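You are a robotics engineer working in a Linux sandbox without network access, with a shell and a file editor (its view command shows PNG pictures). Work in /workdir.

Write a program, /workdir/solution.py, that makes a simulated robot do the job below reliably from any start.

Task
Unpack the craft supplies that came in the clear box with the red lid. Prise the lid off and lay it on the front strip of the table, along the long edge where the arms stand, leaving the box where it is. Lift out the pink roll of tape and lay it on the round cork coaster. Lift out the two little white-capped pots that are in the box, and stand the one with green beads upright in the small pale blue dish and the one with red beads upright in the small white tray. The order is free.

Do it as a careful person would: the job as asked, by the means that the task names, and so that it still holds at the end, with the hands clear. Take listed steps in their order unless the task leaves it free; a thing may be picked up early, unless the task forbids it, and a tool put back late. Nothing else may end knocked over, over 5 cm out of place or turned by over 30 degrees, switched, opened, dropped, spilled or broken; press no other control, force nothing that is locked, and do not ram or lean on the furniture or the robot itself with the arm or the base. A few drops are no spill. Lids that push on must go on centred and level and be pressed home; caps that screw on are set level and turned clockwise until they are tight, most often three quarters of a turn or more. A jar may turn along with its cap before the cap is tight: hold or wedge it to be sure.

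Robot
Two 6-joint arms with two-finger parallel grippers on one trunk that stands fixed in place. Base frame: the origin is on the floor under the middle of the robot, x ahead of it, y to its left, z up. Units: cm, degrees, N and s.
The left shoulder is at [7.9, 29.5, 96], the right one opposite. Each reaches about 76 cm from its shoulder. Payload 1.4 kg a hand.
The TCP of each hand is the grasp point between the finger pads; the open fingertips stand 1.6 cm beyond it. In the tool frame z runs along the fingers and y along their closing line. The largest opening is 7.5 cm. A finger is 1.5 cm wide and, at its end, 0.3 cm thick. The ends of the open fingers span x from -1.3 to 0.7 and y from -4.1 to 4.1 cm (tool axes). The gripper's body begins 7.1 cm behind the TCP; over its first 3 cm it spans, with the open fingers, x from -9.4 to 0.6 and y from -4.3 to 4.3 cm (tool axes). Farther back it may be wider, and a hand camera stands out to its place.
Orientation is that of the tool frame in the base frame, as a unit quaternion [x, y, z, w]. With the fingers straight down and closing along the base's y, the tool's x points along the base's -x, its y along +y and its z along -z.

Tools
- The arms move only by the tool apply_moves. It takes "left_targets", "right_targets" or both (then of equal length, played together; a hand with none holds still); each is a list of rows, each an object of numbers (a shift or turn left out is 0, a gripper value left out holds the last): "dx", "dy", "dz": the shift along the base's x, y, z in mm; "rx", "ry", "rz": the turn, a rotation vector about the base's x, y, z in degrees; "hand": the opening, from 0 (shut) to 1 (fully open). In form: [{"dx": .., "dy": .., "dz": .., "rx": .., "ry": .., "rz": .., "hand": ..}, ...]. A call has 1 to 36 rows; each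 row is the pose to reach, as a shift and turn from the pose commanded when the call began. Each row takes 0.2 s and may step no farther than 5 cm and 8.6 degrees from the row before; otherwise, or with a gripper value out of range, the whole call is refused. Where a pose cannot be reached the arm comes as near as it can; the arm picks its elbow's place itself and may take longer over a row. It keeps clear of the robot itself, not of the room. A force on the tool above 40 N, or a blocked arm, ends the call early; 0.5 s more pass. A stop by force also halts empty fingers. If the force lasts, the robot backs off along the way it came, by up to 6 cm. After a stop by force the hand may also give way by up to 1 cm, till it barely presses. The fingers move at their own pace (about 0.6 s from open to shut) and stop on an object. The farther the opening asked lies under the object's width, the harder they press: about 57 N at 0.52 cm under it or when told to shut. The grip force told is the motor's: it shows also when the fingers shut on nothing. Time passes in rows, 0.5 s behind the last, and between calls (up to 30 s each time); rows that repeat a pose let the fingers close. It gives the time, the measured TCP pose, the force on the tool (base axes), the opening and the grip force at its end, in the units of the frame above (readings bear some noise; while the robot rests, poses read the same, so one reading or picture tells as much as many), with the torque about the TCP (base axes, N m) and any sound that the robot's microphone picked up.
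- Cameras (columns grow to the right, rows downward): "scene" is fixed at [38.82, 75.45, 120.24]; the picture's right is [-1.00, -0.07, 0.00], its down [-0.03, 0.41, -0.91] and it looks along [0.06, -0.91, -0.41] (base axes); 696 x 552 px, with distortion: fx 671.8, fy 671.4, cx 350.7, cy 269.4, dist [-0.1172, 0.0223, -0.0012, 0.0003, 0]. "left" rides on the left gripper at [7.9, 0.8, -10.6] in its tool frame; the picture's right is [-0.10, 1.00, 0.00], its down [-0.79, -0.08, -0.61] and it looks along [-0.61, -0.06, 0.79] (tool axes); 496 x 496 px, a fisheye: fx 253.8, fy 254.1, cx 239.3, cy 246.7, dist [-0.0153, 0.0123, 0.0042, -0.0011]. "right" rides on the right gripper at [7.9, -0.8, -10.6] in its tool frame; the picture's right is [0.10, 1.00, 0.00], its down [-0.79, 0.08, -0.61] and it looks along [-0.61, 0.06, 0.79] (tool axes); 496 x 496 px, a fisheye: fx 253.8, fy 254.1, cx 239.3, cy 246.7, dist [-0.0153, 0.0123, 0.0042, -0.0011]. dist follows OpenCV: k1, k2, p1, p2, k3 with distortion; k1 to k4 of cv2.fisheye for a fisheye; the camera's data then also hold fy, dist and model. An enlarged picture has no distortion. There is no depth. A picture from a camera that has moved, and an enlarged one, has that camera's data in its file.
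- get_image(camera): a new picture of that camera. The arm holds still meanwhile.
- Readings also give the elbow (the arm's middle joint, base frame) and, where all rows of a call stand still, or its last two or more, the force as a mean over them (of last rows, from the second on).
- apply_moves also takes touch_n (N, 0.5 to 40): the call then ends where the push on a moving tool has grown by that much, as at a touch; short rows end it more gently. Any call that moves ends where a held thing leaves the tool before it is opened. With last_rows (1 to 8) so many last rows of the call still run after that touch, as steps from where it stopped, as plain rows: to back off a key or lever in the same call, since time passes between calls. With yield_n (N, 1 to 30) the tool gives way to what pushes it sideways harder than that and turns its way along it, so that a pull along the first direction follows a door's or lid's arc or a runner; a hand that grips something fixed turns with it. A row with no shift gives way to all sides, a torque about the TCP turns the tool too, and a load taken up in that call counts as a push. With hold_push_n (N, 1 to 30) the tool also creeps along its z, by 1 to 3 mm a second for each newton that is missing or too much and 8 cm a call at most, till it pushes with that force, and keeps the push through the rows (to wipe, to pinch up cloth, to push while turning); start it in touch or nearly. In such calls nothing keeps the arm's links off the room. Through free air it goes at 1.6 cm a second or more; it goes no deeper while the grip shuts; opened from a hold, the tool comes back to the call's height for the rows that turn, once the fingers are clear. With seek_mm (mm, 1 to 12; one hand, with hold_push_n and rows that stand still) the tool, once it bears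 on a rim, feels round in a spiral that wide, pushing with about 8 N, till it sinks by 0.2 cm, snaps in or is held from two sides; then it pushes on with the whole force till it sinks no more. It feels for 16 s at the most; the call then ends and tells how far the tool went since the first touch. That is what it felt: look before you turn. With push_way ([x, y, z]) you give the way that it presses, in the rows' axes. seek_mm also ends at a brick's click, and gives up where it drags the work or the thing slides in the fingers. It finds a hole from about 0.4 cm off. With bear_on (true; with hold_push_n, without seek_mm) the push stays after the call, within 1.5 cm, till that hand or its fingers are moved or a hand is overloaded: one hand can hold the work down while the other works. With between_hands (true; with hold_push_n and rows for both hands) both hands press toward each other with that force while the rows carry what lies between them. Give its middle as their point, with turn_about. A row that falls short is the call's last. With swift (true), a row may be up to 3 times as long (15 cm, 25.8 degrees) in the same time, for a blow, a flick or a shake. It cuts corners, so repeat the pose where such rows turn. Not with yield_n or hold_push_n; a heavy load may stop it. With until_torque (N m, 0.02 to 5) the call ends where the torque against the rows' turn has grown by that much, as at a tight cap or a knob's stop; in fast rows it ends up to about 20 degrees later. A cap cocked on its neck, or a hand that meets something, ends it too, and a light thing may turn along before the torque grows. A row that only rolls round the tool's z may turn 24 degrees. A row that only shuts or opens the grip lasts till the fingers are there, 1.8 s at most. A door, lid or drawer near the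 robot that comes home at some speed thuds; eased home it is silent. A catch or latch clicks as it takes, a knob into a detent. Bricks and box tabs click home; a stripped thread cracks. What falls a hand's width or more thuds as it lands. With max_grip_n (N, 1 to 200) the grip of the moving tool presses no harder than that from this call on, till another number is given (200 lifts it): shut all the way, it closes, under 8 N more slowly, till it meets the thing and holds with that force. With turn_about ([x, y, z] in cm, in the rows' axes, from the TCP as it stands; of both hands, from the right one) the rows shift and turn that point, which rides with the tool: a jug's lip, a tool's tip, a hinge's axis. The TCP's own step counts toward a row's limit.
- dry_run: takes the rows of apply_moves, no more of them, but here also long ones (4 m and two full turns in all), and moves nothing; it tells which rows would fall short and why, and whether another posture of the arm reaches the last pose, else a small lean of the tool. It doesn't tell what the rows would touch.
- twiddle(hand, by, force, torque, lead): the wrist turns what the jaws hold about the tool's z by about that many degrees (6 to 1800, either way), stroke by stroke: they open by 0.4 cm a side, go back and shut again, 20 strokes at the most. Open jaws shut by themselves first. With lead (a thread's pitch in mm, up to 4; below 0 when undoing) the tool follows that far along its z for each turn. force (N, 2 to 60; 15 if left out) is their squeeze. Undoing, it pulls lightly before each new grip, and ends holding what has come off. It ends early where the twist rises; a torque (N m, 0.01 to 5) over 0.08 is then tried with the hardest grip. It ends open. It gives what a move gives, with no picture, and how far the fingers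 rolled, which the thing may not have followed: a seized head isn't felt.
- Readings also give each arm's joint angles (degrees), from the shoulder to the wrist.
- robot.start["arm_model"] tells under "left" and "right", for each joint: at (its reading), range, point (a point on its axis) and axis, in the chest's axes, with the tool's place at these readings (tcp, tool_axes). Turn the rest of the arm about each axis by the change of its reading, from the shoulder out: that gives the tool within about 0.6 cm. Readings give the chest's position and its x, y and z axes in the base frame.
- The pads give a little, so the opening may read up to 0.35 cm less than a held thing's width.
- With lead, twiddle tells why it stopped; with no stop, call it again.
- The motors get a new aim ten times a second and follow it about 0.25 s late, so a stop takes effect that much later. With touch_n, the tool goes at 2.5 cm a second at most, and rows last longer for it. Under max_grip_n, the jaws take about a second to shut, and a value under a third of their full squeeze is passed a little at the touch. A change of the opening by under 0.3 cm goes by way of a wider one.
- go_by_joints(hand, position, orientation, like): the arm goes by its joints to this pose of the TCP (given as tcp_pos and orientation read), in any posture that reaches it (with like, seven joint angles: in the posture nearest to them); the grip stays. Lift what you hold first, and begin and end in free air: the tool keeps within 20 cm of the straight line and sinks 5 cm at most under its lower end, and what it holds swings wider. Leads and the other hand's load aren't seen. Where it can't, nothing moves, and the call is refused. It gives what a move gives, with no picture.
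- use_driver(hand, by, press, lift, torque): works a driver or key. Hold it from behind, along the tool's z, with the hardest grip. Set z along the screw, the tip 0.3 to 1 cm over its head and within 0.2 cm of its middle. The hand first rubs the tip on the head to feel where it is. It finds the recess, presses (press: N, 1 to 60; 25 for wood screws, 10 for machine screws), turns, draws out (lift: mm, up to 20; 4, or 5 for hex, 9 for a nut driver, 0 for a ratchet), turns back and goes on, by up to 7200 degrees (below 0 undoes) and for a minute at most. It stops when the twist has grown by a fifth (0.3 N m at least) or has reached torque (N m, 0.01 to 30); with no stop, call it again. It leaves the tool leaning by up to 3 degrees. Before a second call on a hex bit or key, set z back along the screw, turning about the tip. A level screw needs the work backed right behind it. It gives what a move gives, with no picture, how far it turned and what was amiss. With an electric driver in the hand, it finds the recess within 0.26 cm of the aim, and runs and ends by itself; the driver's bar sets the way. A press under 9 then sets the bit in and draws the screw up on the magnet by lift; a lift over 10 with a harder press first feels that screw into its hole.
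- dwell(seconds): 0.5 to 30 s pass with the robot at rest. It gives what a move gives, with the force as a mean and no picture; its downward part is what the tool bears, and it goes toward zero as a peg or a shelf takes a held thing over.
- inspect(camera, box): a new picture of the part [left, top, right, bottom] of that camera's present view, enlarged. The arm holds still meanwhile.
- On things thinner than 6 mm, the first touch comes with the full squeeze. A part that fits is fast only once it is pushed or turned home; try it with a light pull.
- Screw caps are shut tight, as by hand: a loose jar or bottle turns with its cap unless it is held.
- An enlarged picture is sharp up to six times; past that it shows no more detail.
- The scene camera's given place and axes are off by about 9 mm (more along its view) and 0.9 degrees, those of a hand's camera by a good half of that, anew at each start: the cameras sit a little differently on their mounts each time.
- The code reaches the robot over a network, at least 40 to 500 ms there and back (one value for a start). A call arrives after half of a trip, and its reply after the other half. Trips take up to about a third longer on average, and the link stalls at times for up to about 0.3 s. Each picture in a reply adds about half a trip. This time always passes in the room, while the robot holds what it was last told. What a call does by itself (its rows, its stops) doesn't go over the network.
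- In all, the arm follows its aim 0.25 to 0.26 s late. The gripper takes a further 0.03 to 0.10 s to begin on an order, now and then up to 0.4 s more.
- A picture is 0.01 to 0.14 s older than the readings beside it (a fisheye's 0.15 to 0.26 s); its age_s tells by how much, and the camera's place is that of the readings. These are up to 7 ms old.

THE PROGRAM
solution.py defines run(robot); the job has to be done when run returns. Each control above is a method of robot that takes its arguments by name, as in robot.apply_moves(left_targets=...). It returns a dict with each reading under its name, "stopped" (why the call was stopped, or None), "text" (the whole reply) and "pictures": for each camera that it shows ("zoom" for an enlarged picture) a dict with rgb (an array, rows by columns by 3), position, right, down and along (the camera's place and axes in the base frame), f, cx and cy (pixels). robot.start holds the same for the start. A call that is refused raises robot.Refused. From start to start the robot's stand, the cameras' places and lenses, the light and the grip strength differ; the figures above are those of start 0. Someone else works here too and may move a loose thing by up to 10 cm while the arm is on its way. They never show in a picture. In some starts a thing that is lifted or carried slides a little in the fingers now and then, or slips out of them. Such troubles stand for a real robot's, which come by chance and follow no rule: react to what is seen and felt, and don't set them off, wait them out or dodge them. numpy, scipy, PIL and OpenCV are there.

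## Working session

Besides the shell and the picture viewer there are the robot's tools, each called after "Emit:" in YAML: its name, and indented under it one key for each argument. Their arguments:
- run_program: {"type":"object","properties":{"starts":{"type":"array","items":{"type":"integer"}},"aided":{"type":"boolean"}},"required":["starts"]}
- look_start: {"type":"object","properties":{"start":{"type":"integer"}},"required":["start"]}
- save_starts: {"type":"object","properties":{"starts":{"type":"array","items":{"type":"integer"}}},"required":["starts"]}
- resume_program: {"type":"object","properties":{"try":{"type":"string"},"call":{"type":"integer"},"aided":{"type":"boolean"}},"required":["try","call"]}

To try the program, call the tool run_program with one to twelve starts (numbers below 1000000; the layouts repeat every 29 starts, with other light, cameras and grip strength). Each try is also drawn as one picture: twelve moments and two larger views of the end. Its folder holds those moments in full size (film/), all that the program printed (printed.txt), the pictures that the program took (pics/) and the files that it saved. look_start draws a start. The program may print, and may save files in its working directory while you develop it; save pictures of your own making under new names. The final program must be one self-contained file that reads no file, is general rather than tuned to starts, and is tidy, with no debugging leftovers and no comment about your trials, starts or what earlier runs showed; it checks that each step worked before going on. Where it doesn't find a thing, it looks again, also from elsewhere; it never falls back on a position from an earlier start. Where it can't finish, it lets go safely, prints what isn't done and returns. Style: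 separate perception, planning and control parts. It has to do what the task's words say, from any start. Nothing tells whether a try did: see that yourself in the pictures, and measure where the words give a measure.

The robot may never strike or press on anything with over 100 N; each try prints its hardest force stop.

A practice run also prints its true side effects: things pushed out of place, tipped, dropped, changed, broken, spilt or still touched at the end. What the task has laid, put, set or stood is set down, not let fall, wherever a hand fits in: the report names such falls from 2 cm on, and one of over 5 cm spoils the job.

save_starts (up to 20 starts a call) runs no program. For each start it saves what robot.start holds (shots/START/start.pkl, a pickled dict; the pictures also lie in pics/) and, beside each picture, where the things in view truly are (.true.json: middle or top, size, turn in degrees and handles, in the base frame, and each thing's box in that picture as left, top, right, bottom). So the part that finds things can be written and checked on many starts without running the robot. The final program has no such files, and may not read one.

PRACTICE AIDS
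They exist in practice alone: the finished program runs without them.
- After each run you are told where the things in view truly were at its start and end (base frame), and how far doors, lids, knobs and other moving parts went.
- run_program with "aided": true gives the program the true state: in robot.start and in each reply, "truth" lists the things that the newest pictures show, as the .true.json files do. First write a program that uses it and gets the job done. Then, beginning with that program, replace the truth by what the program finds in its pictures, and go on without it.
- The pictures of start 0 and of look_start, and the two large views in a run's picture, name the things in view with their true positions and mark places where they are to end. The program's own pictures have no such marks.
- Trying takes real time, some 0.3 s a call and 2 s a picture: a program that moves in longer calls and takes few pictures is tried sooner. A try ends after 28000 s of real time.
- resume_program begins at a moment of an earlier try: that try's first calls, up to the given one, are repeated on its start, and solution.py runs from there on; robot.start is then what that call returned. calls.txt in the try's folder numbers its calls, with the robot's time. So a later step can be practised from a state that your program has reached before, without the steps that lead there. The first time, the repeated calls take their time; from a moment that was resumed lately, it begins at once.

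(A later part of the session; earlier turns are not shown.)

```bash
cd /workdir; cat src/2c_things.py src/2d_scene.py; cat dev/aided.py dev/bench.py dev/brief.sh dev/devsol.sh dev/final.sh dev/ed.py
```

```text
# ---- The open box and the small things -----------------------------------------------

class Shape:
    """What a thing looks like from above.

    Across its level contours a blend of the colours' logarithms falls from the inside out, or,
    for a thin rim, peaks. `tint` bounds its colour as the logarithms of red/green and blue/green
    against the table's. `floor` is the height at which something stands in or on it.
    """

    def __init__(self, loops, blend, tint, least=0.55, faint=0.006, rim=False, skirt=0.0, floor=None):
        step = sum(np.ptp(loop, axis=0).max() for loop in loops) / 20
        parts = [along(np.vstack([loop, loop[:1]]), step) for loop in loops]
        self.points, self.ways = (np.vstack(part) for part in zip(*parts))
        self.blend, self.tint = np.array(blend, np.float32), np.array(tint)
        self.least, self.faint, self.rim, self.skirt, self.floor = least, faint, rim, skirt, floor
        self.top, self.half = self.points[0, 2], self.points[:, :2].max(0)
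        self.oblong = np.ptp(self.half) > 0.5

    def tone(self, rgb, sigma):
        return 1.7 * np.log(blur(rgb, sigma) + 90) @ self.blend

    def contour(self, view, pose):
        """Points of the contours; where the side shows, its foot counts."""
        points = pose @ self.points
        facing = (np.cross(self.ways @ pose.R.T, UP) * (view.eye - points)).sum(1) > 0
        return points - self.skirt * facing[:, None] * UP

    def covers(self, pose, point, margin=0.0):
        local = np.abs(pose.inv() @ point)[:2]
        return bool((local < self.half + margin).all() if self.oblong else np.hypot(*local) < self.half[0] + margin)


GREY, NEUTRAL = np.full(3, 1 / 3), ((-0.15, -0.2), (0.15, 0.2))
POT = Shape([circle(CAP_RADIUS, POT_HEIGHT)], GREY, NEUTRAL, least=0.65)
SHAPES = {
    "box": Shape([rounded_rect(8.1, 4.5, 2.6, BOX_HEIGHT)], -GREY, NEUTRAL, least=0.55, floor=0.4),
    "coaster": Shape([circle(4.04, 0.45, 64)], (0, -0.3, -0.7), ((-0.1, -0.9), (0.4, -0.1)), skirt=0.45, floor=0.5),
    "dish": Shape([circle(4.1, 1.45, 64)], (-1.5, 0, 1.5), ((-0.4, -0.04), (-0.01, 0.4)), least=0.5, floor=0.38),
    "tray": Shape([rounded_rect(4.27, 2.34, 0.6, 1.1, 3)], GREY, NEUTRAL, least=0.6, faint=0.015, rim=True, floor=0.25),
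    "tape": Shape([circle(TAPE_RADIUS, TAPE_HEIGHT), circle(TAPE_HOLE, TAPE_HEIGHT)[::-1]],
                  (0.9, -1.0, 0.5), ((0.1, 0.05), (0.9, 0.9)), least=0.45),
    "green": POT,
    "red": POT,
}
POTS = ("green", "red")
PLACES = {"red": "tray", "green": "dish", "tape": "coaster"}


class ShapeSighting(Sighting):
    """A small thing or the open box, by the edges along its level contours."""

    def __init__(self, view, pose, shape):
        super().__init__(view, pose, shape.oblong)
        self.shape = shape

    def trace(self, reach):
        """Find the edges within so many pixels of the contours."""
        shape, view = self.shape, self.view
        points = shape.contour(view, self.pose)
        pixels, normals = view.edge(points, shape.ways @ self.pose.R.T)
        found, strength = strongest(view.tone(shape), pixels, normals, reach, shape.rim)
        self.shown = view.shows(pixels + 3 * normals) & view.shows(pixels - 3 * normals)
        valid = self.shown & (strength > shape.faint)
        self.points, self.found, self.normals = self.pose.inv() @ points[valid], found[valid], normals[valid]

    def misses(self, pose):
        return ((self.view.project(pose @ self.points) - self.found) * self.normals).sum(1)

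    def share(self):
        """How much of the contours lies on edges."""
        return (np.abs(self.misses(self.pose)) < 0.9).sum() / max(self.shown.sum(), 0.7 * len(self.shown))

    def colour(self):
        ring = self.shape.points[:len(self.shape.points) // 2 if self.shape is SHAPES["tape"] else None]
        pixels = self.view.project(self.pose @ (ring * [0.83, 0.83, 1]))
        return np.median(sample(self.view.rgb, pixels)[self.view.shows(pixels)].reshape(-1, 3), axis=0) + 1

    def foot(self, z):
        """Where the thing is if it stands at this height."""
        middle = self.view.project(self.pose @ (self.shape.top * UP))
        return self.view.on_plane([middle], z + self.shape.top)[0] - self.shape.top * UP


def candidates(view, shape, near, radius, turns):
    """Poses, best first, at which the picture's edges run as the shape's would."""
    cell = shape.half[0] / (20 if shape.oblong else 11)
    above = Overhead(view, near, radius + 1.4 * shape.half[0], near[2] + shape.top, cell)
    d_x, d_y = np.gradient(shape.tone(above.rgb, 1.0))
    fields = np.array([np.gradient(d_x)[0], np.gradient(d_x)[1], np.gradient(d_y)[1]] if shape.rim else [d_x, d_y])
    shown = cv2.erode(above.shown.astype(np.uint8), np.ones((5, 5)))
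    fields *= shown / (np.linalg.norm(fields, axis=0) + 0.008)
    half = int(1.1 * np.linalg.norm(shape.points[:, :2], axis=1).max() / cell) + 1
    best, best_yaw = np.full(shown.shape, -1.0), np.zeros(shown.shape)
    for yaw in turns if shape.oblong else [0]:
        x, y = (np.cross(shape.ways, UP) @ yawed(yaw).T).T[:2]
        for scale in (0.94, 1.0, 1.06):
            cells = tuple((half + scale * (shape.points @ yawed(yaw).T)[:, :2] / cell).round().astype(int).T)
            score = 0
            for field, weights in zip(fields, [x * x, 2 * x * y, y * y] if shape.rim else [x, y]):
                kernel = np.zeros((2 * half + 1,) * 2, np.float32)
                np.add.at(kernel, cells, -weights / len(weights))
                score = score + cv2.filter2D(field, -1, kernel, borderType=cv2.BORDER_CONSTANT)
            best_yaw[score > best] = yaw
            best = np.maximum(best, score)
    offset = above.points - view.eye
    steep = -offset[..., 2] > 0.6 * np.linalg.norm(offset, axis=-1)
    within = np.linalg.norm(above.points[..., :2] - near[:2], axis=-1) < radius
    peaks = np.argwhere((best == cv2.dilate(best, np.ones((9, 9)))) & (best > 0.22) & steep & within)
    return [Pose(above.points[peak] - shape.top * UP, yawed(best_yaw[peak]))
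            for peak in sorted(map(tuple, peaks), key=lambda peak: -best[peak])]


def sightings_of(view, shape, poses, table, least):
    """Those of the poses at which the view has the shape's colour and contours, fitted."""
    for pose in poses:
        sighting = ShapeSighting(view, pose, shape)
        tint = np.log(sighting.colour() / table)
        tint = tint[[0, 2]] - tint[1]
        if (tint < shape.tint[0]).any() or (tint > shape.tint[1]).any():
            continue
        for reach in (max(3, round(0.06 * np.ptp(view.project(pose @ shape.points), axis=0).max())), 3, 2):
            sighting.trace(reach)
            sighting.fit(pose, np.array([5, 5, 0.6, 1.5, 1.5, 20 if shape.oblong else 0.1]))
        if sighting.share() > least:
            yield sighting


def beads(view, foot, table):
    """How red (about 0.2 for red beads, 0 for green) and how light the inside of a pot looks."""
    facing = heading(view.eye - foot)
    side = [yawed(facing + angle) @ [1.1, 0, z] for angle in range(-60, 61, 10) for z in np.arange(0.6, 3.3, 0.2)]
    rgb = (sample(blur(view.rgb, 1.0), view.project(foot + side)) + 3) / (table + 3)
    darkest = rgb[rgb[:, 2] <= np.percentile(rgb[:, 2], 35)]
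    return float(np.median(np.log(darkest[:, 0] / darkest[:, 1]))), float(np.median(darkest[:, 2]))


def body_of(name, margin=0.0):
    """Points round the foot and the top of a pot or of the tape."""
    radius, height = (CAP_RADIUS, POT_HEIGHT) if name in POTS else (TAPE_RADIUS, TAPE_HEIGHT)
    return np.vstack([circle(radius + margin, -margin, 16), circle(radius + margin, height + margin, 16)])


def likeness(first, second, points):
    """How alike (up to 1) two pictures of one camera are, within the hull of the points."""
    covered = copy(first)
    covered.clear = first.clear.copy()
    covered.hide(points)
    patch = first.clear > covered.clear
    details = [(blur(grey, 1.5) - blur(grey, 6))[patch] for grey in (np.log(v.rgb.mean(2) + 12) for v in (first, second))]
    return float(np.corrcoef(*details)[0, 1])


# ---- Putting the views together ------------------------------------------------------

class Belief:
    """One joint normal distribution over named blocks of numbers."""

    def __init__(self, sizes):
        ends = np.cumsum(list(sizes.values()))
        self.slots = {name: slice(end - size, end) for (name, size), end in zip(sizes.items(), ends)}
        self.mean, self.cov = np.zeros(ends[-1]), np.zeros((ends[-1], ends[-1]))

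    def __getitem__(self, name):
        return self.mean[self.slots[name]]

    def rows(self, name):
        """The matrix that picks a block out of all the numbers."""
        return np.eye(len(self.mean))[self.slots[name]]

    def drift(self, name, noise, keep=1.0):
        """Keep only a share of a block, and add noise of this covariance."""
        slot = self.slots[name]
        self.mean[slot] *= keep
        self.cov[slot] *= keep
        self.cov[:, slot] *= keep
        self.cov[slot, slot] += noise

    def set(self, name, mean, spread):
        self.drift(name, np.diag(np.square(spread)), keep=0.0)
        self.mean[self.slots[name]] = mean

    def copy(self, source, name):
        rows = np.eye(len(self.mean))
        rows[self.slots[name]] = self.rows(source)
        self.mean, self.cov = rows @ self.mean, rows @ self.cov @ rows.T

    def surprise(self, rows, misses, noise):
        """The chi-square of a measurement which says that `rows @ change + misses` is noise."""
        return float(misses @ np.linalg.solve(rows @ self.cov @ rows.T + noise, misses))

    def learn(self, rows, misses, noise):
        """The Kalman update for such a measurement."""
        gain = np.linalg.solve(rows @ self.cov @ rows.T + noise, rows @ self.cov).T
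        self.mean = self.mean - gain @ misses
        self.cov = self.cov - gain @ rows @ self.cov
        self.cov = (self.cov + self.cov.T) / 2


class Scene:
    """The table's height and the things on it. Each view corrects both them and the arm that took it."""

    BLOCKS = {"table": 1, "lid": 3, **dict.fromkeys(SHAPES, 3)}      # of the belief: x, y and yaw of each thing
    ANYWHERE = np.array([20, 20, 60.0])
    UNLIKELY = 22.0                  # a chi-square

    def __init__(self, belief, lid):
        self.belief, self.levels = belief, {}
        belief.set("table", lid.p[2] - LID_SEATED, [1.5])
        self.put("lid", lid, LID_SEATED, [2, 2, 5])
        self.put("box", lid, 0.0, [2, 2, 5])

    def __contains__(self, name):
        return name in self.levels

    def __getitem__(self, name):
        """The pose of a thing's foot, or of the lid's middle."""
        x, y, yaw = self.belief[name]
        return Pose([x, y, self.table + self.levels[name]], yawed(wrap(yaw, 180)))

    @property
    def table(self):
        return self.belief["table"][0]

    def put(self, name, pose, level, spread):
        self.belief.set(name, [*pose.p[:2], pose.yaw], spread)
        self.levels[name] = level

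    def colour(self, view):
        return table_colour(view, self["box"].p, self.table)

    def holder(self, point):
        """The name of what a thing at this point stands in or on, or None."""
        return next((name for name, shape in SHAPES.items()
                     if shape.floor and name in self and shape.covers(self[name], point)), None)

    def level(self, point):
        holder = self.holder(point)
        return SHAPES[holder].floor if holder else 0.0

    def floor(self, point):
        return np.array([*point[:2], self.table + self.level(point)])

    def swap_pots(self):
        green, red = (self.belief.slots[pot] for pot in POTS)
        self.belief.slots.update(green=red, red=green)
        self.levels.update(green=self.levels["red"], red=self.levels["green"])

    def measurement(self, arm, name, sighting, anywhere=False):
        """What a sighting says of the belief; with `anywhere`, only through the thing's height and lean."""
        seen = sighting.pose
        last = seen if anywhere else self[name]
        expected = Pose([*last.p[:2], self.table + sighting.level],
                        yawed(seen.yaw + wrap(last.yaw - seen.yaw, 180) * sighting.oblong))
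        thing, lever = np.zeros((6, len(self.belief.mean))), np.eye(6)
        thing[[0, 1, 5, 2]] = np.vstack([self.belief.rows(name), self.belief.rows("table")])
        lever[:3, 3:] = np.radians(np.cross(expected.p - arm.pose.p, np.eye(3)))
        wobble = sighting.wobble.copy()
        wobble[[0, 1, 5]] += anywhere * self.ANYWHERE
        slopes, misses = sighting.equations()
        return (slopes @ (thing - lever @ arm.error_rows()), misses + slopes @ seen.twist_to(expected),
                np.eye(6) + (slopes * wobble ** 2) @ slopes.T)

    def surprise(self, arm, name, sighting, anywhere=False):
        return self.belief.surprise(*self.measurement(arm, name, sighting, anywhere)) if anywhere or name in self else np.inf

    def absorb(self, arm, view, sightings):
        """Take in the sightings of one view, the least surprising first.
        A thing that is far from where it was has been moved, or is new."""
        pending = dict(sightings)
        while pending:
            surprise, name = min((self.surprise(arm, name, sighting), name) for name, sighting in pending.items())
            sighting, before = pending.pop(name), arm.pose
            note("chi", name, surprise, self.surprise(arm, name, sighting, True))
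            if surprise > self.UNLIKELY:
                self.put(name, sighting.pose, sighting.level, self.ANYWHERE)
            self.levels[name] = sighting.level
            self.belief.learn(*self.measurement(arm, name, sighting))
            for rider in (view, *sightings.values()):
                rider.pose = arm.pose @ before.inv() @ rider.pose

    def see_lid(self, arm, view, loose):
        """Look for the lid, on the box or on the table. Returns whether it was seen."""
        last = self["lid"]
        lid = (find_lid(view, last.p[2], last)
               or find_lid(view, self.table + (LID_LYING if self.lid_on_box else LID_SEATED)))
        if lid is None:
            return False
        if lid.pose.p[2] < self.table + (LID_LYING + LID_SEATED) / 2:
            lid.level, lid.wobble[2:5] = LID_LYING, (0.3, 4, 4)
        elif loose:
            lid.level, lid.wobble[2:5] = LID_LOOSE, (0.15, 1, 1)
        else:
            lid.level = LID_SEATED
        self.absorb(arm, view, {"lid": lid})
        if self.lid_on_box:
            self.belief.copy("lid", "box")
        return True

    @property
    def lid_on_box(self):
        return self.levels["lid"] > (LID_LYING + LID_SEATED) / 2

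    def search(self, arm, view, name, widely, taken=()):
        """A sighting of a thing where it was or else, if `widely`, farther off; or None."""
        shape, colour, searches = SHAPES[name], self.colour(view), []
        if name in self:
            last = self[name]
            searches.append((last.p, 2.2 if shape is POT else 4, last.yaw + np.array([-6, 0, 6]), False))
            searches += [(last.p, 15, range(0, 180, 6), True)] * widely
        elif widely:
            box = self["box"].p
            searches.append((box, 32, range(0, 180, 6), True) if shape.floor else (self.floor(box), 8, [0], True))
        for near, radius, turns, wide in searches:
            poses = [pose for pose in candidates(view, shape, near, radius, turns)
                     if all(apart(pose.p, other) > 2.4 for other in taken)]
            for sighting in sightings_of(view, shape, poses[:5 if wide else 2], colour, shape.least + 0.08 * wide):
                foot = sighting.foot(near[2])
                sighting.level = 0.0 if shape.floor else self.level(foot)
                if shape is POT and wide and beads(view, foot, colour)[1] > 0.5:
                    continue
                if self.surprise(arm, name, sighting, anywhere=True) < self.UNLIKELY:
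                    return sighting
                note("implausible", name, self.surprise(arm, name, sighting, True), sighting.pose.p)
        return None

    def update(self, arm, view, wanted, held=None):
        """Take in a view. All things in it serve to correct the arm, but only the wanted ones
        are searched for widely. Returns the names of what was seen."""
        packed = {name: self[name].p for name in PLACES if name in self and self.holder(self[name].p) == "box"}
        for name in packed:
            self.belief.drift(name, 0.08 ** 2 * np.eye(3))
        seen = set()
        for group in (("coaster", "dish", "tray", "tape"), POTS):
            sightings = {}
            for name in sorted(set(group) - {held}, key=lambda name: (name in wanted, name)):
                taken = [other.pose.p for other in sightings.values() if name in POTS]
                sighting = self.search(arm, view, name, name in wanted, taken)
                if sighting:
                    sightings[name] = sighting
            self.absorb(arm, view, sightings)
            seen |= set(sightings)
        shifts = [apart(self[name].p, packed[name]) for name in seen & set(packed)]
        box = self.search(arm, view, "box", True) if shifts and min(shifts) > 1.2 else None
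        if box:
            self.put("box", box.pose, 0.0, [0.5, 0.5, 3])
        return seen
import main,pickle,traceback,time
from main import *
np.set_printoptions(precision=2,suppress=True,linewidth=200)
NAMES=dict(green='pot of green drills',red='pot of red drills',tape='roll of washi tape',dish='small glazed dish',tray='white drill tray',coaster='round cork coaster',box='food box',lid='lid')
SHORT={v:k for k,v in NAMES.items()}
def f1(a):return '['+' '.join('%.1f'%x for x in np.ravel(a))+']'
class Log:
    def __init__(s,robot):
        s.truth={t['name']:t for t in robot.start.get('truth') or []};s.log=[];s.moves=[];s.lines=[];s.t=0;s.chi=[];s.told=dict(s.truth);s.scene=None
    def hook(s,rig,scene):
        take=rig.take;s.rig,s.scene=rig,scene;s.note('start',scene['lid'].p,'table',scene.table,s.chi);s.chi=[]
        def take2(r):
            s.t=r.get('time',s.t)
            for t in r.get('truth') or []:
                n=t['name'];o=s.told.setdefault(n,t)
                if n in SHORT and (np.linalg.norm(np.subtract(o['centre'],t['centre']))>.45 or abs(o['tilt']-t['tilt'])>4) and (t['foot_top_z'][0]<74.8 or t['tilt']>8):
                    s.note('   TRUE',SHORT[n],t['centre'],'%d'%t['yaw'],t['tilt']);s.told[n]=t
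                s.truth[n]=t
            ex=[l for l in r['text'].split('\n') if l and not l.startswith(('left_','right_','time','chest','left joints allow','right joints allow','heard: pop','stops so far','stopped'))]
            if (ex and not r.get('pictures')) or r['stopped']:s.note('TXT',r['stopped'],ex)
            return take(r)
        def look2(arm):
            pic=rig.picture(arm.name);v=arm.view(pic);s.before=arm.pose;s.arm=arm
            s.log.append(dict(cam=arm.name,png=cv2.imencode('.png',pic['rgb'])[1],pic={k:x for k,x in pic.items() if k!='rgb'},pose=(v.pose.p,v.pose.R),tool=(arm.pose.p,arm.pose.R),read=(arm.reading.p,arm.reading.R),opening=arm.opening,truth=dict(s.truth),table=scene.table,box=(scene['box'].p,scene['box'].R),things={n:(scene[n].p,scene[n].R) for n in scene.levels},line=len(s.lines),belief=pickle.dumps((rig.belief,scene.levels))))
            return v
        move=rig.move
        def move2(goals,**o):
            r=move(goals,**o)
            for arm,g in goals.items():
                d=arm.pose.p-g.p;e=rotvec(arm.pose.R@g.R.T)
                line=('MOVE',arm.name[0],'goal',f1(g.p),'off',d,e.round(0),'cmd-read',f1(arm.commanded.p-arm.reading.p),'q',arm.q.round(0),'sag',f1(arm.sag),r or '')
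                s.moves.append('%3.0fs '%s.t+' '.join(map(str,line)))
                if np.linalg.norm(d)>1.8 or np.linalg.norm(e)>12: s.note(*line)
            return r
        rig.take=take2;rig.look=look2;rig.move=move2
    def note(s,*a):
        if a[0]=='hook': return s.hook(*a[1:])
        if a[0]=='chi': s.chi.append('%s%.0f%s'%(a[1][:2],a[2],'/%.0f'%a[3] if a[2]>15 else ''));return
        if a[0]=='look':
            s.log[-1]['after']=(s.arm.pose.p,s.arm.pose.R)
            err=[s.scene[n].p[:2]-s.truth[NAMES[n]]['centre'][:2] for n in a[2] if NAMES[n] in s.truth]
            a=('look',a[1][0],' '.join(s.chi),'fix',f1(s.before.twist_to(s.arm.pose)),'err',f1(np.mean(err,0)) if err else '','+-%.1f'%np.abs(err-np.mean(err,0)).max() if err else '','z%.1f'%(s.scene.table-74));s.chi=[]
        if a[0]=='over': s.pair=a[1:]
        if a[0] in('over','set','cling') and s.truth and getattr(s,'pair',None):
            t,p=(s.truth[NAMES[n]] for n in s.pair);a+=('| true',np.subtract(t['centre'],p['centre'])[:2],t['foot_top_z'][0],t['tilt'])
        s.lines.append('%3.0fs v%d '%(s.t,len(s.log)-1)+' '.join('%.2f'%x if isinstance(x,float) else str(x) for x in a))
    def dump(s):
        pickle.dump(s.log,open('views.pkl','wb'));open('moves.txt','w').write('\n'.join(s.moves)+'\n');open('notes.txt','w').write('\n'.join(s.lines)+'\n')
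def run(robot,job=None):
    L=Log(robot);main.note=L.note
    def pr(*a):L.note('PRINT',*a);print(*a)
    main.print=pr
    try:(job or main.run)(robot)
    except Exception:pr(traceback.format_exc()[-600:])
    L.dump()
import aided,main
from aided import *
def bench(trials):
  def job(robot):
    rig=Rig(robot);scene=first_sight(rig);main.note('hook',rig,scene);L=main.note.__self__
    W=LidWork(rig,scene);arms=rig.arms;out=open('bench.txt','w')
    force=[0]
    take=rig.take
    def take3(r):
        if 'left_ft_force' in r: force[0]=max(force[0],*(np.linalg.norm(r[a.name+'_ft_force']) for a in arms))
        return take(r)
    rig.take=take3
    def box():t=L.truth['food box'];return np.r_[t['centre'],t['yaw']]
    def home():
        for k in range(3):
            W.move_both(W.levers(7,3,35));[W.see(a) for a in arms]
            W.move_both(W.levers(4.2,2.5,35));W.move_both(W.levers(4.2,0.9,35),step=.5,touching=True)
            ramp=np.r_[np.linspace(0,1,5),1,1,.5,0]
            rig.play({a:a.commands([lever_pose(a,W.lid,4.2,0.8,35)]*len(ramp),[(-UP*s*(16+5*k),lever_tip(a)) for s in ramp]) for a in arms})
            W.move_both(W.levers(4.2,2.5,35),touching=True)
            if not W.loose:return True
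    first=True
    for T in trials:
        o=dict(skew=0,p0=10,push=22,weight=3,x0=0,dp=7.8,rows=6,level=-.95,top=49,out=4.3);o.update(T)
        main.PRISE_SKEW=o['skew']
        for a,b,c in ((10,8,28),(8,3.2,21),(6.5,1.2,14))[0 if first else 1:]:
            W.move_both(W.levers(a,b,c),opening=main.PRISE_OPENING);[W.see(a) for a in arms]
        first=False
        lid=W.lid@Pose([o['x0'],0,0]);drift=dict.fromkeys(arms,0.);b0=box();force[0]=0
        lv=lambda a,b,c:{arm:lever_pose(arm,lid,a,b,c) for arm in arms}
        tips=lambda:np.array([lid.inv()@(a.pose@lever_tip(a)) for a in arms])
        def press(shares,pitches):
            c={}
            for a in arms:
                path=[lever_pose(a,lid@Pose([-s*drift[a],0,0]),BOX_WALL,o['level'],p) for s,p in zip(shares,pitches)]
                c[a]=a.commands(path,[(lid.R@[0,-a.side*o['push']*s,-o['weight']*s*s],lever_tip(a)) for s in shares])
            return rig.play(c)
        pitch=o['p0'];ramp=np.linspace(0,1,7)[1:];r2=np.linspace(0,1,o['rows']+1)[1:]
        W.move_both(lv(5.6,-1.5,pitch),exact=True);W.move_both(lv(o['out']+.2,-1.5,pitch),step=.4,touching=True);W.move_both(lv(o['out'],o['level'],pitch),step=.3,touching=True)
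        tr=['u'+f1(tips()[:,2])+'b%.1f'%(box()[2]-77)];st=press(ramp,[pitch]*6);tr.append(f1(tips()[:,2]))
        popat=pitch if W.loose else 0;zs=[]
        while pitch<(40 if W.loose else o['top']-1) and not st:
            for a,t in zip(arms,tips()):drift[a]+=.7*t[0]
            st=press([1]*len(r2),pitch+o['dp']*r2);pitch+=o['dp'];tr.append(f1(tips()[:,2]));popat=popat or W.loose*pitch;zs.append((box()[2]-77,L.truth['food box']['tilt']))
        b1=box()
        if not st:press(1-ramp,[pitch]*6)
        rig.move(lv(6.5,-1,pitch),step=.3)
        print(*T.values(),'POP' if W.loose else 'no ','%d/%d'%(popat,pitch),'lift',f1(np.max(zs,0)),'box',f1((box()-b0)[[0,1,3]]),''.join(tr[:1]+tr[-1:]),(st or '')[:60],file=out,flush=True)
        if W.loose and not home():print('could not press home',file=out,flush=True);break
  return lambda robot:aided.run(robot,job)
cd /workdir; for d in runs/$1_start*; do echo == $d; grep -E "${2:-press|under|PRINT|TRUE|MOVE|TXT|implaus|/[0-9]+ .*fix}" $d/notes.txt | grep -v 'inf/' | cut -c1-${3:-170}; done
cd /workdir; sh dev/build.sh; cp dev/wrapper.py solution.py
cd /workdir; cat src/[0-9]*.py | grep -v 'note(' > solution.py; python -c "import ast;ast.parse(open('/workdir/solution.py').read())" && wc -l solution.py
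def sub(path,old,new,count=1):
    path='/workdir/src/'+path;s=open(path).read();assert old in s,(path,old[:70]);open(path,'w').write(s.replace(old,new,count))
def cut(path,start,end,new):
    path='/workdir/src/'+path;s=open(path).read();i=s.index(start);j=s.index(end,i) if end else len(s);open(path,'w').write(s[:i]+new+s[j:])
```

View /tmp/m.png

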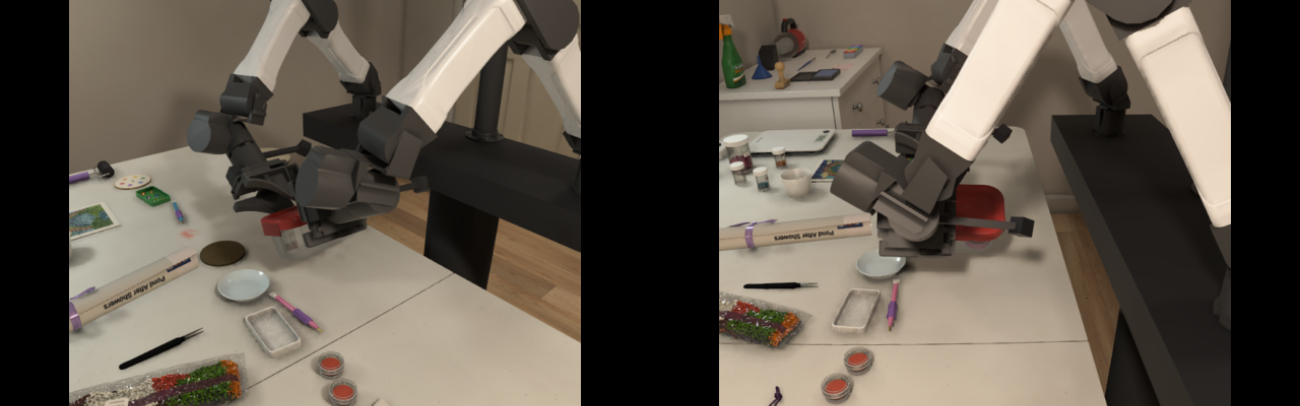

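```bash
cd /workdir; ls runs | tail -12; for s in 107 109 105; do echo == $s; cat runs/036_start$s/bench.txt; tail -12 runs/036_start$s/moves.txt | cut -c1-200; tail -8 runs/036_start$s/notes.txt | cut -c1-220; done
```

```text
032_start106
032_start107
033_start101
034_start101
034_start106
035_start105
035_start107
035_start108
036_start105
036_start107
036_start108
036_start109
== 107
22 3 10 POP 33/41 lift [0.0 0.0] box [0.3 0.1 1.0] u[-1.2 -1.3]b0.0[-1.0 -1.1] 
27 3.7 10 POP 33/41 lift [0.0 0.0] box [0.5 0.1 0.0] u[-1.3 -1.2]b0.0[-1.0 -0.8] 
31 4.5 10 POP 33/41 lift [0.0 0.0] box [0.7 0.1 1.0] u[-1.3 -1.3]b0.0[-0.9 -0.9] 
 94s MOVE l goal [46.5 8.9 83.3] off [ 0.04  0.06 -0.02] [0. 0. 0.] cmd-read [-0.4 -0.2 -0.4] q [ 7. 53. 97. -2. 17. 31.] sag [0.0 0.2 -0.1 -0.2 -0.3 0.2] 
 94s MOVE r goal [46.6 -6.1 83.3] off [-0.23  0.02 -0.07] [-0.  0.  0.] cmd-read [-0.2 0.1 -0.3] q [10. 56. 89.  5. 16. 36.] sag [-0.0 0.0 -0.2 -0.4 -0.2 0.3] 
 97s MOVE l goal [46.5 8.2 80.5] off [ 0.    0.05 -0.01] [-0. -0. -0.] cmd-read [-0.5 -0.1 -0.4] q [  8.  59. 100. -26.  13.  45.] sag [0.1 0.0 -0.2 0.5 -0.1 -0.2] 
 97s MOVE r goal [46.6 -5.3 80.5] off [-0.1   0.05 -0.03] [-0.  0. -0.] cmd-read [-0.3 0.1 -0.3] q [ 11.  63.  90. -16.  13.  48.] sag [-0.0 0.0 -0.2 -0.1 -0.2 -0.1] 
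 99s MOVE l goal [46.5 7.1 80.5] off [-0.15 -0.   -0.08] [0. 0. 0.] cmd-read [-0.2 -0.1 -0.5] q [  9.  59. 101. -29.  15.  49.] sag [0.1 0.0 -0.2 0.5 -0.1 -0.2] 
 99s MOVE r goal [46.6 -4.2 80.5] off [0.03 0.01 0.2 ] [ 0. -0.  0.] cmd-read [0.1 0.1 -0.5] q [ 12.  63.  90. -19.  14.  51.] sag [-0.0 0.0 -0.2 -0.1 -0.2 -0.1] 
101s MOVE l goal [46.5 6.9 81.1] off [-0.15  0.03 -0.33] [ 0.  1. -0.] cmd-read [0.3 -0.2 0.8] q [  9.  59. 101. -28.  15.  48.] sag [0.1 0.0 -0.2 0.5 -0.1 -0.2] 
101s MOVE r goal [46.6 -4.0 81.1] off [-0.11 -0.04 -0.31] [0. 0. 0.] cmd-read [0.2 0.2 0.7] q [ 12.  63.  90. -19.  14.  51.] sag [-0.0 0.0 -0.2 -0.1 -0.2 -0.1] 
114s MOVE l goal [46.5 7.6 81.3] off [-0.09 -2.53  0.02] [-1. -4. -3.] cmd-read [0.0 2.8 0.1] q [16. 49. 88. 20. 44. 22.] sag [-1.9 0.0 -0.2 2.7 -0.1 -0.1] 
114s MOVE r goal [46.6 -4.8 81.3] off [-0.02  2.82  0.03] [ 2. -3.  2.] cmd-read [0.1 -2.9 0.5] q [19. 56. 75. 30. 41. 26.] sag [-1.7 -0.5 0.0 2.9 0.5 -1.3] 
116s MOVE l goal [46.5 8.4 85.3] off [-1.73 -3.44  0.73] [-4. -2. -4.] cmd-read [1.8 5.0 -0.3] q [15. 44. 92. 20. 34. 23.] sag [-1.9 0.0 -0.2 2.7 -0.1 -0.1] the arm fell short of its aim
116s MOVE r goal [46.6 -5.6 85.3] off [-1.5   2.91 -2.38] [ 1. -1.  2.] cmd-read [1.5 -4.5 2.9] q [18. 53. 81. 27. 36. 27.] sag [-1.7 -0.5 0.0 2.9 0.5 -1.3] the arm fell short of its aim
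                       ~~~~^^
  File "/workdir/dev/bench.py", line 16, in home
    W.move_both(W.levers(7,3,35));[W.see(a) for a in arms]
    ~~~~~~~~~~~^^^^^^^^^^^^^^^^^^
  File "/workdir/dev/main.py", line 1257, in move_both
    raise Trouble(stopped)
main.Trouble: the arm fell short of its aim

== 109
22 3 10 POP 25/41 lift [0.0 0.0] box [0.1 0.0 0.0] u[-1.1 -1.0]b0.0[-0.9 -0.8] 
27 3.7 10 POP 17/41 lift [0.0 0.0] box [0.1 0.0 0.0] u[-1.1 -0.9]b0.0[-0.8 -0.6] 
31 4.5 10 POP 25/41 lift [0.0 0.0] box [0.1 0.0 0.0] u[-1.0 -1.0]b0.0[-0.7 -0.8] 
27 2.8 10 POP 33/41 lift [0.0 0.0] box [0.3 0.0 1.0] u[-1.4 -1.1]b0.1[-1.2 -0.8] 
19 2 10 POP 41/41 lift [0.0 0.0] box [0.3 0.0 0.0] u[-1.3 -1.2]b0.1[-1.1 -0.9] 
22 3 13 POP 36/44 lift [0.0 0.0] box [0.3 -0.2 0.0] u[-1.2 -1.3]b0.1[-0.9 -1.1] 
27 3.7 13 POP 20/44 lift [0.0 0.0] box [0.5 0.2 0.0] u[-1.1 -1.1]b0.0[-0.7 -0.6] 
31 4.5 13 POP 36/44 lift [0.0 0.0] box [0.6 0.0 0.0] u[-1.2 -1.3]b0.0[-0.8 -0.9] 
291s MOVE l goal [37.4 10.1 83.3] off [-0.06 -0.01  0.09] [-0. -0.  0.] cmd-read [-0.4 -0.1 -0.3] q [  8.  42. 123. -20.  18.  37.] sag [0.1 -0.1 -0.2 0.2 0.1 -0.3] 
291s MOVE r goal [37.7 -4.9 83.3] off [ 0.01 -0.14  0.04] [-0.  0. -0.] cmd-read [-0.5 0.1 -0.3] q [ 16.  42. 125. -34.  24.  45.] sag [0.0 -0.0 0.2 -1.1 -0.2 0.6] 
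296s MOVE l goal [37.4 9.3 80.6] off [-0.06  0.1  -0.04] [ 0. -0.  0.] cmd-read [-0.3 0.1 -0.4] q [ 10.  49. 122. -30.  18.  41.] sag [-0.0 0.1 0.0 -0.3 0.1 -0.0] 
296s MOVE r goal [37.6 -4.0 80.6] off [ 0.06 -0.    0.13] [ 0. -0. -0.] cmd-read [-0.0 0.1 -0.1] q [ 17.  49. 124. -48.  24.  51.] sag [0.0 -0.0 0.2 -0.0 -0.1 0.1] 
298s MOVE l goal [37.4 8.2 80.6] off [-0.11  0.09 -0.18] [ 0.  0. -0.] cmd-read [-0.1 -0.1 -0.4] q [ 11.  50. 122. -34.  19.  45.] sag [-0.0 0.1 0.0 -0.3 0.1 -0.0] 
298s MOVE r goal [37.6 -2.9 80.6] off [-0.07 -0.02 -0.05] [0. 0. 0.] cmd-read [0.0 0.2 -0.2] q [ 19.  50. 124. -51.  25.  53.] sag [0.0 -0.0 0.2 -0.0 -0.1 0.1] 
300s MOVE l goal [37.4 8.0 81.1] off [-0.12  0.12 -0.27] [ 0.  0. -0.] cmd-read [0.1 -0.2 0.4] q [ 12.  49. 122. -34.  19.  46.] sag [-0.0 0.1 0.0 -0.3 0.1 -0.0] 
300s MOVE r goal [37.6 -2.7 81.1] off [-0.29 -0.09 -0.33] [-0.  1.  0.] cmd-read [0.1 0.2 0.5] q [ 19.  49. 124. -50.  25.  54.] sag [0.0 -0.0 0.2 -0.0 -0.1 0.1] 
313s MOVE l goal [37.4 8.7 81.2] off [ 0.16 -2.52  0.18] [-0. -3. -1.] cmd-read [-0.3 2.6 0.1] q [ 21.  36. 111.  12.  49.  28.] sag [-2.2 0.0 0.6 1.7 -0.8 -1.5] 
313s MOVE r goal [37.6 -3.4 81.2] off [0.01 2.49 0.22] [ 2. -4.  2.] cmd-read [-0.2 -2.7 -0.1] q [ 28.  35. 112.   2.  53.  31.] sag [-2.0 -0.1 0.1 3.2 -0.6 -1.0] 
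314s MOVE l goal [37.4 9.6 85.3] off [ 0.9  -2.35 -0.55] [-2. -5.  1.] cmd-read [-1.2 3.8 0.7] q [ 16.  32. 117.   2.  39.  31.] sag [-2.2 0.0 0.6 1.7 -0.8 -1.5] the arm fell short of its aim
314s MOVE r goal [37.6 -4.4 85.3] off [0.29 3.51 2.79] [ 9. -5.  2.] cmd-read [-0.5 -5.3 -2.9] q [ 24.  29. 117.  -9.  38.  37.] sag [-2.0 -0.1 0.1 3.2 -0.6 -1.0] the arm fell short of its aim
                       ~~~~^^
  File "/workdir/dev/bench.py", line 16, in home
    W.move_both(W.levers(7,3,35));[W.see(a) for a in arms]
    ~~~~~~~~~~~^^^^^^^^^^^^^^^^^^
  File "/workdir/dev/main.py", line 1257, in move_both
    raise Trouble(stopped)
main.Trouble: the arm fell short of its aim

== 105
22 3 10 no  0/48 lift [0.0 0.0] box [0.4 -0.1 0.0] u[-1.1 -1.5]b0.0[-1.8 -1.9] stopped in row 6 (left hand): the arm was blocked (hand on s
27 3.7 10 POP 25/41 lift [0.0 0.0] box [-0.6 -0.2 -1.0] u[-1.0 -1.6]b0.0[-0.8 -1.4] 
31 4.5 10 POP 17/41 lift [0.1 1.0] box [0.1 -0.2 1.0] u[-1.2 -0.9]b0.0[-1.4 -1.2] stopped in row 6 (left hand): the arm was blocked (hand on s
27 2.8 10 POP 25/41 lift [0.0 0.0] box [-1.0 0.1 1.0] u[-1.4 -1.1]b0.0[-2.0 -0.8] 
19 2 10 POP 33/41 lift [0.1 2.0] box [-1.1 -0.1 -4.0] u[-1.3 -1.1]b0.0[-1.0 -0.7] 
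22 3 13 POP 36/44 lift [0.0 0.0] box [-0.5 0.0 -2.0] u[-1.2 -1.2]b0.0[-1.1 -1.0] 
27 3.7 13 POP 44/44 lift [0.0 0.0] box [-0.4 0.0 0.0] u[-1.5 -1.4]b0.0[-2.1 -1.1] 
31 4.5 13 POP 36/44 lift [0.0 0.0] box [0.3 -0.2 1.0] u[-1.4 -1.2]b0.0[-1.6 -1.5] stopped in row 6 (left hand): the arm was blocked (hand on s
27 2.8 13 POP 36/44 lift [0.0 0.0] box [-0.3 0.0 -1.0] u[-1.3 -1.2]b0.0[-1.2 -0.9] 
19 2 13 POP 44/44 lift [0.1 2.0] box [0.0 0.0 0.0] u[-1.4 -1.5]b0.0[-1.5 -1.1] 
425s MOVE l goal [43.9 12.3 81.3] off [-0.22 -0.01 -0.48] [0. 1. 0.] cmd-read [0.1 0.3 0.5] q [ 5. 59. 88. 36. 13. -3.] sag [-0.4 -0.2 -0.1 1.5 1.9 -1.2] 
425s MOVE r goal [43.2 1.6 81.3] off [-0.21 -0.02 -0.56] [-0.  1.  0.] cmd-read [-0.3 -0.4 0.2] q [ 21.  55. 113. -52.  28.  64.] sag [-0.4 -0.9 0.3 5.2 0.4 -3.8] 
440s MOVE l goal [44.0 13.0 81.4] off [-0.17  0.22  0.14] [ 0.  0. -0.] cmd-read [-0.0 0.6 -0.6] q [ 9. 47. 89. 41. 44.  4.] sag [-0.3 -0.1 -0.1 1.0 1.9 -1.0] 
440s MOVE r goal [43.1 0.9 81.4] off [-0.98 -0.62  0.2 ] [-0.  1.  2.] cmd-read [-0.2 -0.6 -0.0] q [ 25.  41. 100.  11.  51.  35.] sag [-0.2 -0.4 0.1 3.3 1.0 -1.9] 
442s MOVE l goal [44.0 13.9 85.5] off [-0.03  0.05 -0.08] [-0.  0. -0.] cmd-read [0.2 0.6 0.4] q [ 6. 46. 86. 48. 34. -1.] sag [-0.3 -0.4 0.2 0.5 1.9 -0.8] 
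442s MOVE r goal [43.1 -0.0 85.5] off [-0.31 -0.1  -0.04] [-0.  0.  0.] cmd-read [-0.2 -0.6 0.0] q [ 23.  37. 105.   4.  43.  39.] sag [-0.3 -0.3 0.1 2.7 1.0 -1.5] 
446s MOVE l goal [43.8 11.1 85.1] off [ 0.02  0.08 -0.08] [-0. -0.  0.] cmd-read [-0.1 0.4 -0.1] q [ 9. 45. 89. 40. 34.  6.] sag [-0.2 -0.2 -0.2 1.1 2.0 -1.0] 
446s MOVE r goal [43.2 2.8 85.1] off [-0.01 -0.03  0.23] [-0. -0.  0.] cmd-read [-0.2 -0.4 -1.0] q [ 26.  39. 102.   1.  45.  44.] sag [-0.3 -0.1 0.2 2.3 1.0 -1.4] 
448s MOVE l goal [43.8 11.1 83.5] off [-0.11  0.02  0.46] [-0.  0.  0.] cmd-read [-0.2 0.4 -1.3] q [ 9. 46. 89. 38. 34.  5.] sag [-0.2 -0.2 -0.2 1.1 2.0 -1.0] 
448s MOVE r goal [43.2 2.8 83.5] off [0.09 0.03 0.31] [ 0. -0. -0.] cmd-read [-0.7 -0.7 -1.4] q [ 26.  41. 103.  -3.  45.  45.] sag [-0.3 -0.1 0.2 2.3 1.0 -1.4] 
453s MOVE l goal [43.8 11.1 85.1] off [-0.11  0.12 -0.07] [-0.  0.  0.] cmd-read [0.3 0.3 0.2] q [ 9. 46. 88. 41. 34.  5.] sag [-0.2 -0.2 -0.2 1.1 2.0 -1.0] 
453s MOVE r goal [43.2 2.8 85.1] off [ 0.05 -0.   -0.28] [0. 0. 0.] cmd-read [-0.1 -0.4 0.3] q [ 26.  40. 102.  -0.  45.  45.] sag [-0.3 -0.1 0.2 2.3 1.0 -1.4] 
411s v55 look r li2 fix [0.1 0.0 0.0 0.0 -0.1 0.2] err [0.9 0.9] +-0.0 z-0.3
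415s v56 look l li3 fix [0.1 0.1 -0.0 0.1 0.0 0.2] err [0.9 0.8] +-0.0 z-0.3
415s v57 look r li3 fix [0.2 -0.1 0.0 -0.0 0.1 -0.0] err [0.9 0.9] +-0.0 z-0.3
425s v57    TRUE red [47.6, 5.6, 76.6] -95 0
435s v57    TRUE tape [38.7, 6.4, 75.2] -93 2
444s v58 look l li2 fix [0.0 0.0 0.1 0.2 0.0 0.4] err [0.9 0.9] +-0.0 z-0.3
444s v59 look r li5 fix [0.1 0.2 -0.1 0.0 -0.1 0.6] err [0.8 0.8] +-0.0 z-0.3
451s v59 TXT None ['heard: snap']
```

```bash
cd /workdir; tail -12 runs/036_start107/calls.txt | cut -c1-200; echo; tail -8 runs/036_start109/calls.txt | cut -c1-200; grep -n "blocked" runs/036_start105/notes.txt | cut -c1-420; cat dev/wrapper.py
```

```text
66 95.6 s get_image
67 97.2 s apply_moves
68 99.1 s apply_moves
69 101.0 s apply_moves
70 102.8 s apply_moves
71 104.8 s apply_moves
72 106.7 s apply_moves
73 108.7 s apply_moves
74 110.0 s apply_moves
75 110.9 s apply_moves
76 114.2 s apply_moves
77 115.8 s apply_moves

208 301.6 s apply_moves
209 303.4 s apply_moves
210 305.2 s apply_moves
211 307.1 s apply_moves
212 308.7 s apply_moves
213 309.5 s apply_moves
214 312.8 s apply_moves
215 314.4 s apply_moves
14: 37s v5 TXT stopped in row 6 (left hand): the arm was blocked (hand on something outside); the commanded pose is now the measured one []
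30:117s v15 TXT stopped in row 6 (left hand): the arm was blocked (hand on something outside); the commanded pose is now the measured one []
82:348s v45 TXT stopped in row 6 (left hand): the arm was blocked (hand on something outside); the commanded pose is now the measured one []
import sys;sys.path.insert(0,'/workdir/dev')
from aided import run
```

```bash
cd /workdir; cat > solution.py <<'EOF'
import numpy as np, cv2
def run(robot):
    r=robot.start
    for s in ('left','right'): print(s,r[s+'_tcp_pos'],r[s+'_ft_force'],r[s+'_opening'])
    print([ (t['name'],t['centre'],t['tilt']) for t in r.get('truth') or [] if t['name'] in('lid','food box')])
    ims=[robot.inspect(camera=c,box=[130,130,380,380])['pictures']['zoom']['rgb'] for c in ('left','right')]
    ims=[cv2.resize(i,(600,600)) for i in ims]
    cv2.imwrite('close.png',np.hstack(ims)[...,::-1])
EOF
```

```text
(no output)
```

Emit:
resume_program:
  try: "036_start107"
  call: 76
  aided: true

```text
start 107: the program ran to its end; ended at 115 s after 2 calls; force stops 0; side effects: kit box is still touched; kit box/cap is still touched; picture: runs/037_start107/film.png
truly, at the start (base frame, cm): food box middle [46.0, 2.0, 77.0], turned 0.0 degrees; roll of washi tape middle [41.5, 2.0, 75.1], turned -90.0 degrees; round cork coaster middle [58.0, -10.0, 74.2], turned -90.0 degrees; pot of green drills middle [46.2, 2.0, 76.6], turned -90.0 degrees; small glazed dish middle [60.2, 2.2, 74.8], turned -90.0 degrees; pot of red drills middle [50.8, 2.0, 76.6], turned -90.0 degrees; white drill tray middle [62.0, 13.5, 74.5], turned -96.0 degrees; lid middle [46.0, 2.0, 79.9], turned 0.0 degrees; multi-placer of the pink drill pen middle [57.3, 6.5, 74.4], turned -87.0 degrees; pink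 drill pen middle [57.0, 12.5, 74.6], turned -87.0 degrees; blue drill pen middle [58.5, -30.0, 74.6], turned -102.0 degrees; lid of the clear wax pot middle [59.8, 24.0, 75.4], turned -90.0 degrees; piece of pink wax middle [59.8, 24.0, 74.8], turned -40.0 degrees; clear wax pot middle [59.8, 24.0, 74.7], turned -90.0 degrees; lid of the clear wax pot middle [61.5, 28.5, 75.4], turned -90.0 degrees; piece of pink wax middle [61.5, 28.5, 74.8], turned -65.0 degrees
truly, at the end (base frame, cm): food box middle [47.4, 2.2, 77.0], turned 2.0 degrees; roll of washi tape middle [42.9, 2.0, 75.1], turned -88.0 degrees; round cork coaster middle [58.0, -10.0, 74.2], turned -90.0 degrees; pot of green drills middle [47.6, 2.2, 76.6], turned -88.0 degrees; small glazed dish middle [60.2, 2.2, 74.8], turned -90.0 degrees; pot of red drills middle [52.2, 2.4, 76.6], turned -88.0 degrees; white drill tray middle [62.0, 13.5, 74.5], turned -96.0 degrees; lid middle [47.4, 2.2, 80.1], turned 2.0 degrees; multi-placer of the pink drill pen middle [57.3, 6.5, 74.4], turned -87.0 degrees; pink drill pen middle [57.0, 12.5, 74.6], turned -87.0 degrees; lid of the clear wax pot middle [59.8, 24.0, 75.4], turned -90.0 degrees; piece of pink wax middle [59.8, 24.0, 74.8], turned -40.0 degrees; clear wax pot middle [59.8, 24.0, 74.7], turned -90.0 degrees; lid of the clear wax pot middle [61.5, 28.5, 75.4], turned -90.0 degrees; piece of pink wax middle [61.5, 28.5, 74.8], turned -65.0 degrees; clear wax pot middle [61.5, 28.5, 74.7], turned -90.0 degrees
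left [46.54, 4.61, 81.45] [6.4, 14.1, 1.6] 4.65
right [47.14, -1.32, 81.69] [3.6, -15.3, 2.5] 4.65
[('food box', [47.4, 2.2, 77.0], 0), ('lid', [47.4, 2.2, 80.1], 0)]
```

View /workdir/runs/037_start107/close.png

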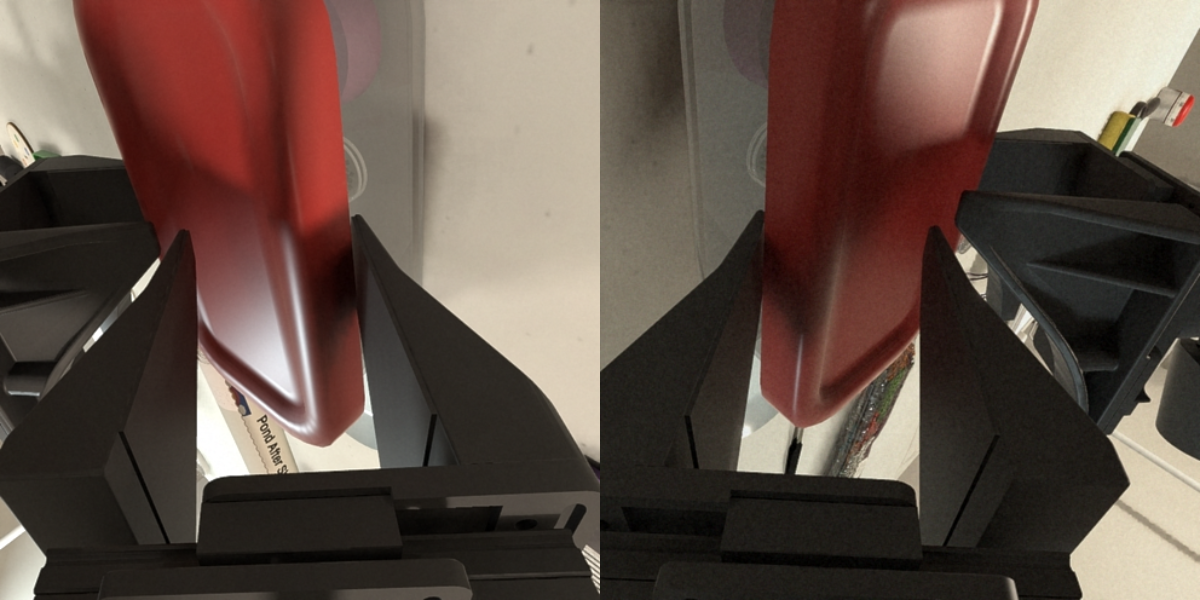

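```bash
cd /workdir; cat > solution.py <<'EOF'
def run(robot):
    r=robot.start
    print('\n'.join(l for l in r['text'].split('\n') if not l.startswith(('chest','left_joint','right_joint','left_elb','right_elb','left_tor','right_tor'))));print('STOPPED',r['stopped'])
EOF
```

```text
(no output)
```

Emit:
resume_program:
  try: "036_start107"
  call: 75

```text
start 107: the program ran to its end; ended at 111 s after 0 calls; force stops 0; side effects: kit box is still touched; kit box/cap is still touched; picture: runs/038_start107/film.png
truly, at the start (base frame, cm): food box middle [46.0, 2.0, 77.0], turned 0.0 degrees; roll of washi tape middle [41.5, 2.0, 75.1], turned -90.0 degrees; round cork coaster middle [58.0, -10.0, 74.2], turned -90.0 degrees; pot of green drills middle [46.2, 2.0, 76.6], turned -90.0 degrees; small glazed dish middle [60.2, 2.2, 74.8], turned -90.0 degrees; pot of red drills middle [50.8, 2.0, 76.6], turned -90.0 degrees; white drill tray middle [62.0, 13.5, 74.5], turned -96.0 degrees; lid middle [46.0, 2.0, 79.9], turned 0.0 degrees; multi-placer of the pink drill pen middle [57.3, 6.5, 74.4], turned -87.0 degrees; pink drill pen middle [57.0, 12.5, 74.6], turned -87.0 degrees; blue drill pen middle [58.5, -30.0, 74.6], turned -102.0 degrees; lid of the clear wax pot middle [59.8, 24.0, 75.4], turned -90.0 degrees; piece of pink wax middle [59.8, 24.0, 74.8], turned -40.0 degrees; clear wax pot middle [59.8, 24.0, 74.7], turned -90.0 degrees; lid of the clear wax pot middle [61.5, 28.5, 75.4], turned -90.0 degrees; piece of pink wax middle [61.5, 28.5, 74.8], turned -65.0 degrees
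truly, at the end (base frame, cm): food box middle [47.5, 2.0, 77.0], turned 2.0 degrees; roll of washi tape middle [43.0, 1.9, 75.1], turned -88.0 degrees; round cork coaster middle [58.0, -10.0, 74.2], turned -90.0 degrees; small glazed dish middle [60.2, 2.2, 74.8], turned -90.0 degrees; pot of red drills middle [52.3, 2.2, 76.6], turned -88.0 degrees; white drill tray middle [62.0, 13.5, 74.5], turned -96.0 degrees; lid middle [47.5, 2.0, 80.1], turned 2.0 degrees; multi-placer of the pink drill pen middle [57.3, 6.5, 74.4], turned -87.0 degrees; pink drill pen middle [57.0, 12.5, 74.6], turned -87.0 degrees; lid of the clear wax pot middle [59.8, 24.0, 75.4], turned -90.0 degrees; piece of pink wax middle [59.8, 24.0, 74.8], turned -40.0 degrees; clear wax pot middle [59.8, 24.0, 74.7], turned -90.0 degrees; lid of the clear wax pot middle [61.5, 28.5, 75.4], turned -90.0 degrees; piece of pink wax middle [61.5, 28.5, 74.8], turned -65.0 degrees; clear wax pot middle [61.5, 28.5, 74.7], turned -90.0 degrees; black pointed tweezers middle [75.7, 7.0, 74.0], turned -90.0 degrees
time: 110.9
left_tcp_pos: [46.84, 4.15, 81.47]
left_orientation: [-0.005, 0.902, -0.431, 0.026]
left_ft_force: [-1.0, 27.2, 7.3]
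left_opening: 4.69
left_grip_force: 4.8
left hand out of reach, approached as far as the arm can: row 1 (row 1: the arm would meet the other arm; short by 3.6 cm and 5.0 degrees)
right_tcp_pos: [47.31, -1.21, 81.75]
right_orientation: [0.011, 0.907, 0.419, -0.03]
right_ft_force: [-9.2, -26.5, 6.3]
right_opening: 4.69
right_grip_force: 5.7
left joints allow a turn about the tool's z of: [150.0, -90.0]
right joints allow a turn about the tool's z of: [80.0, -10.0]
STOPPED None
```

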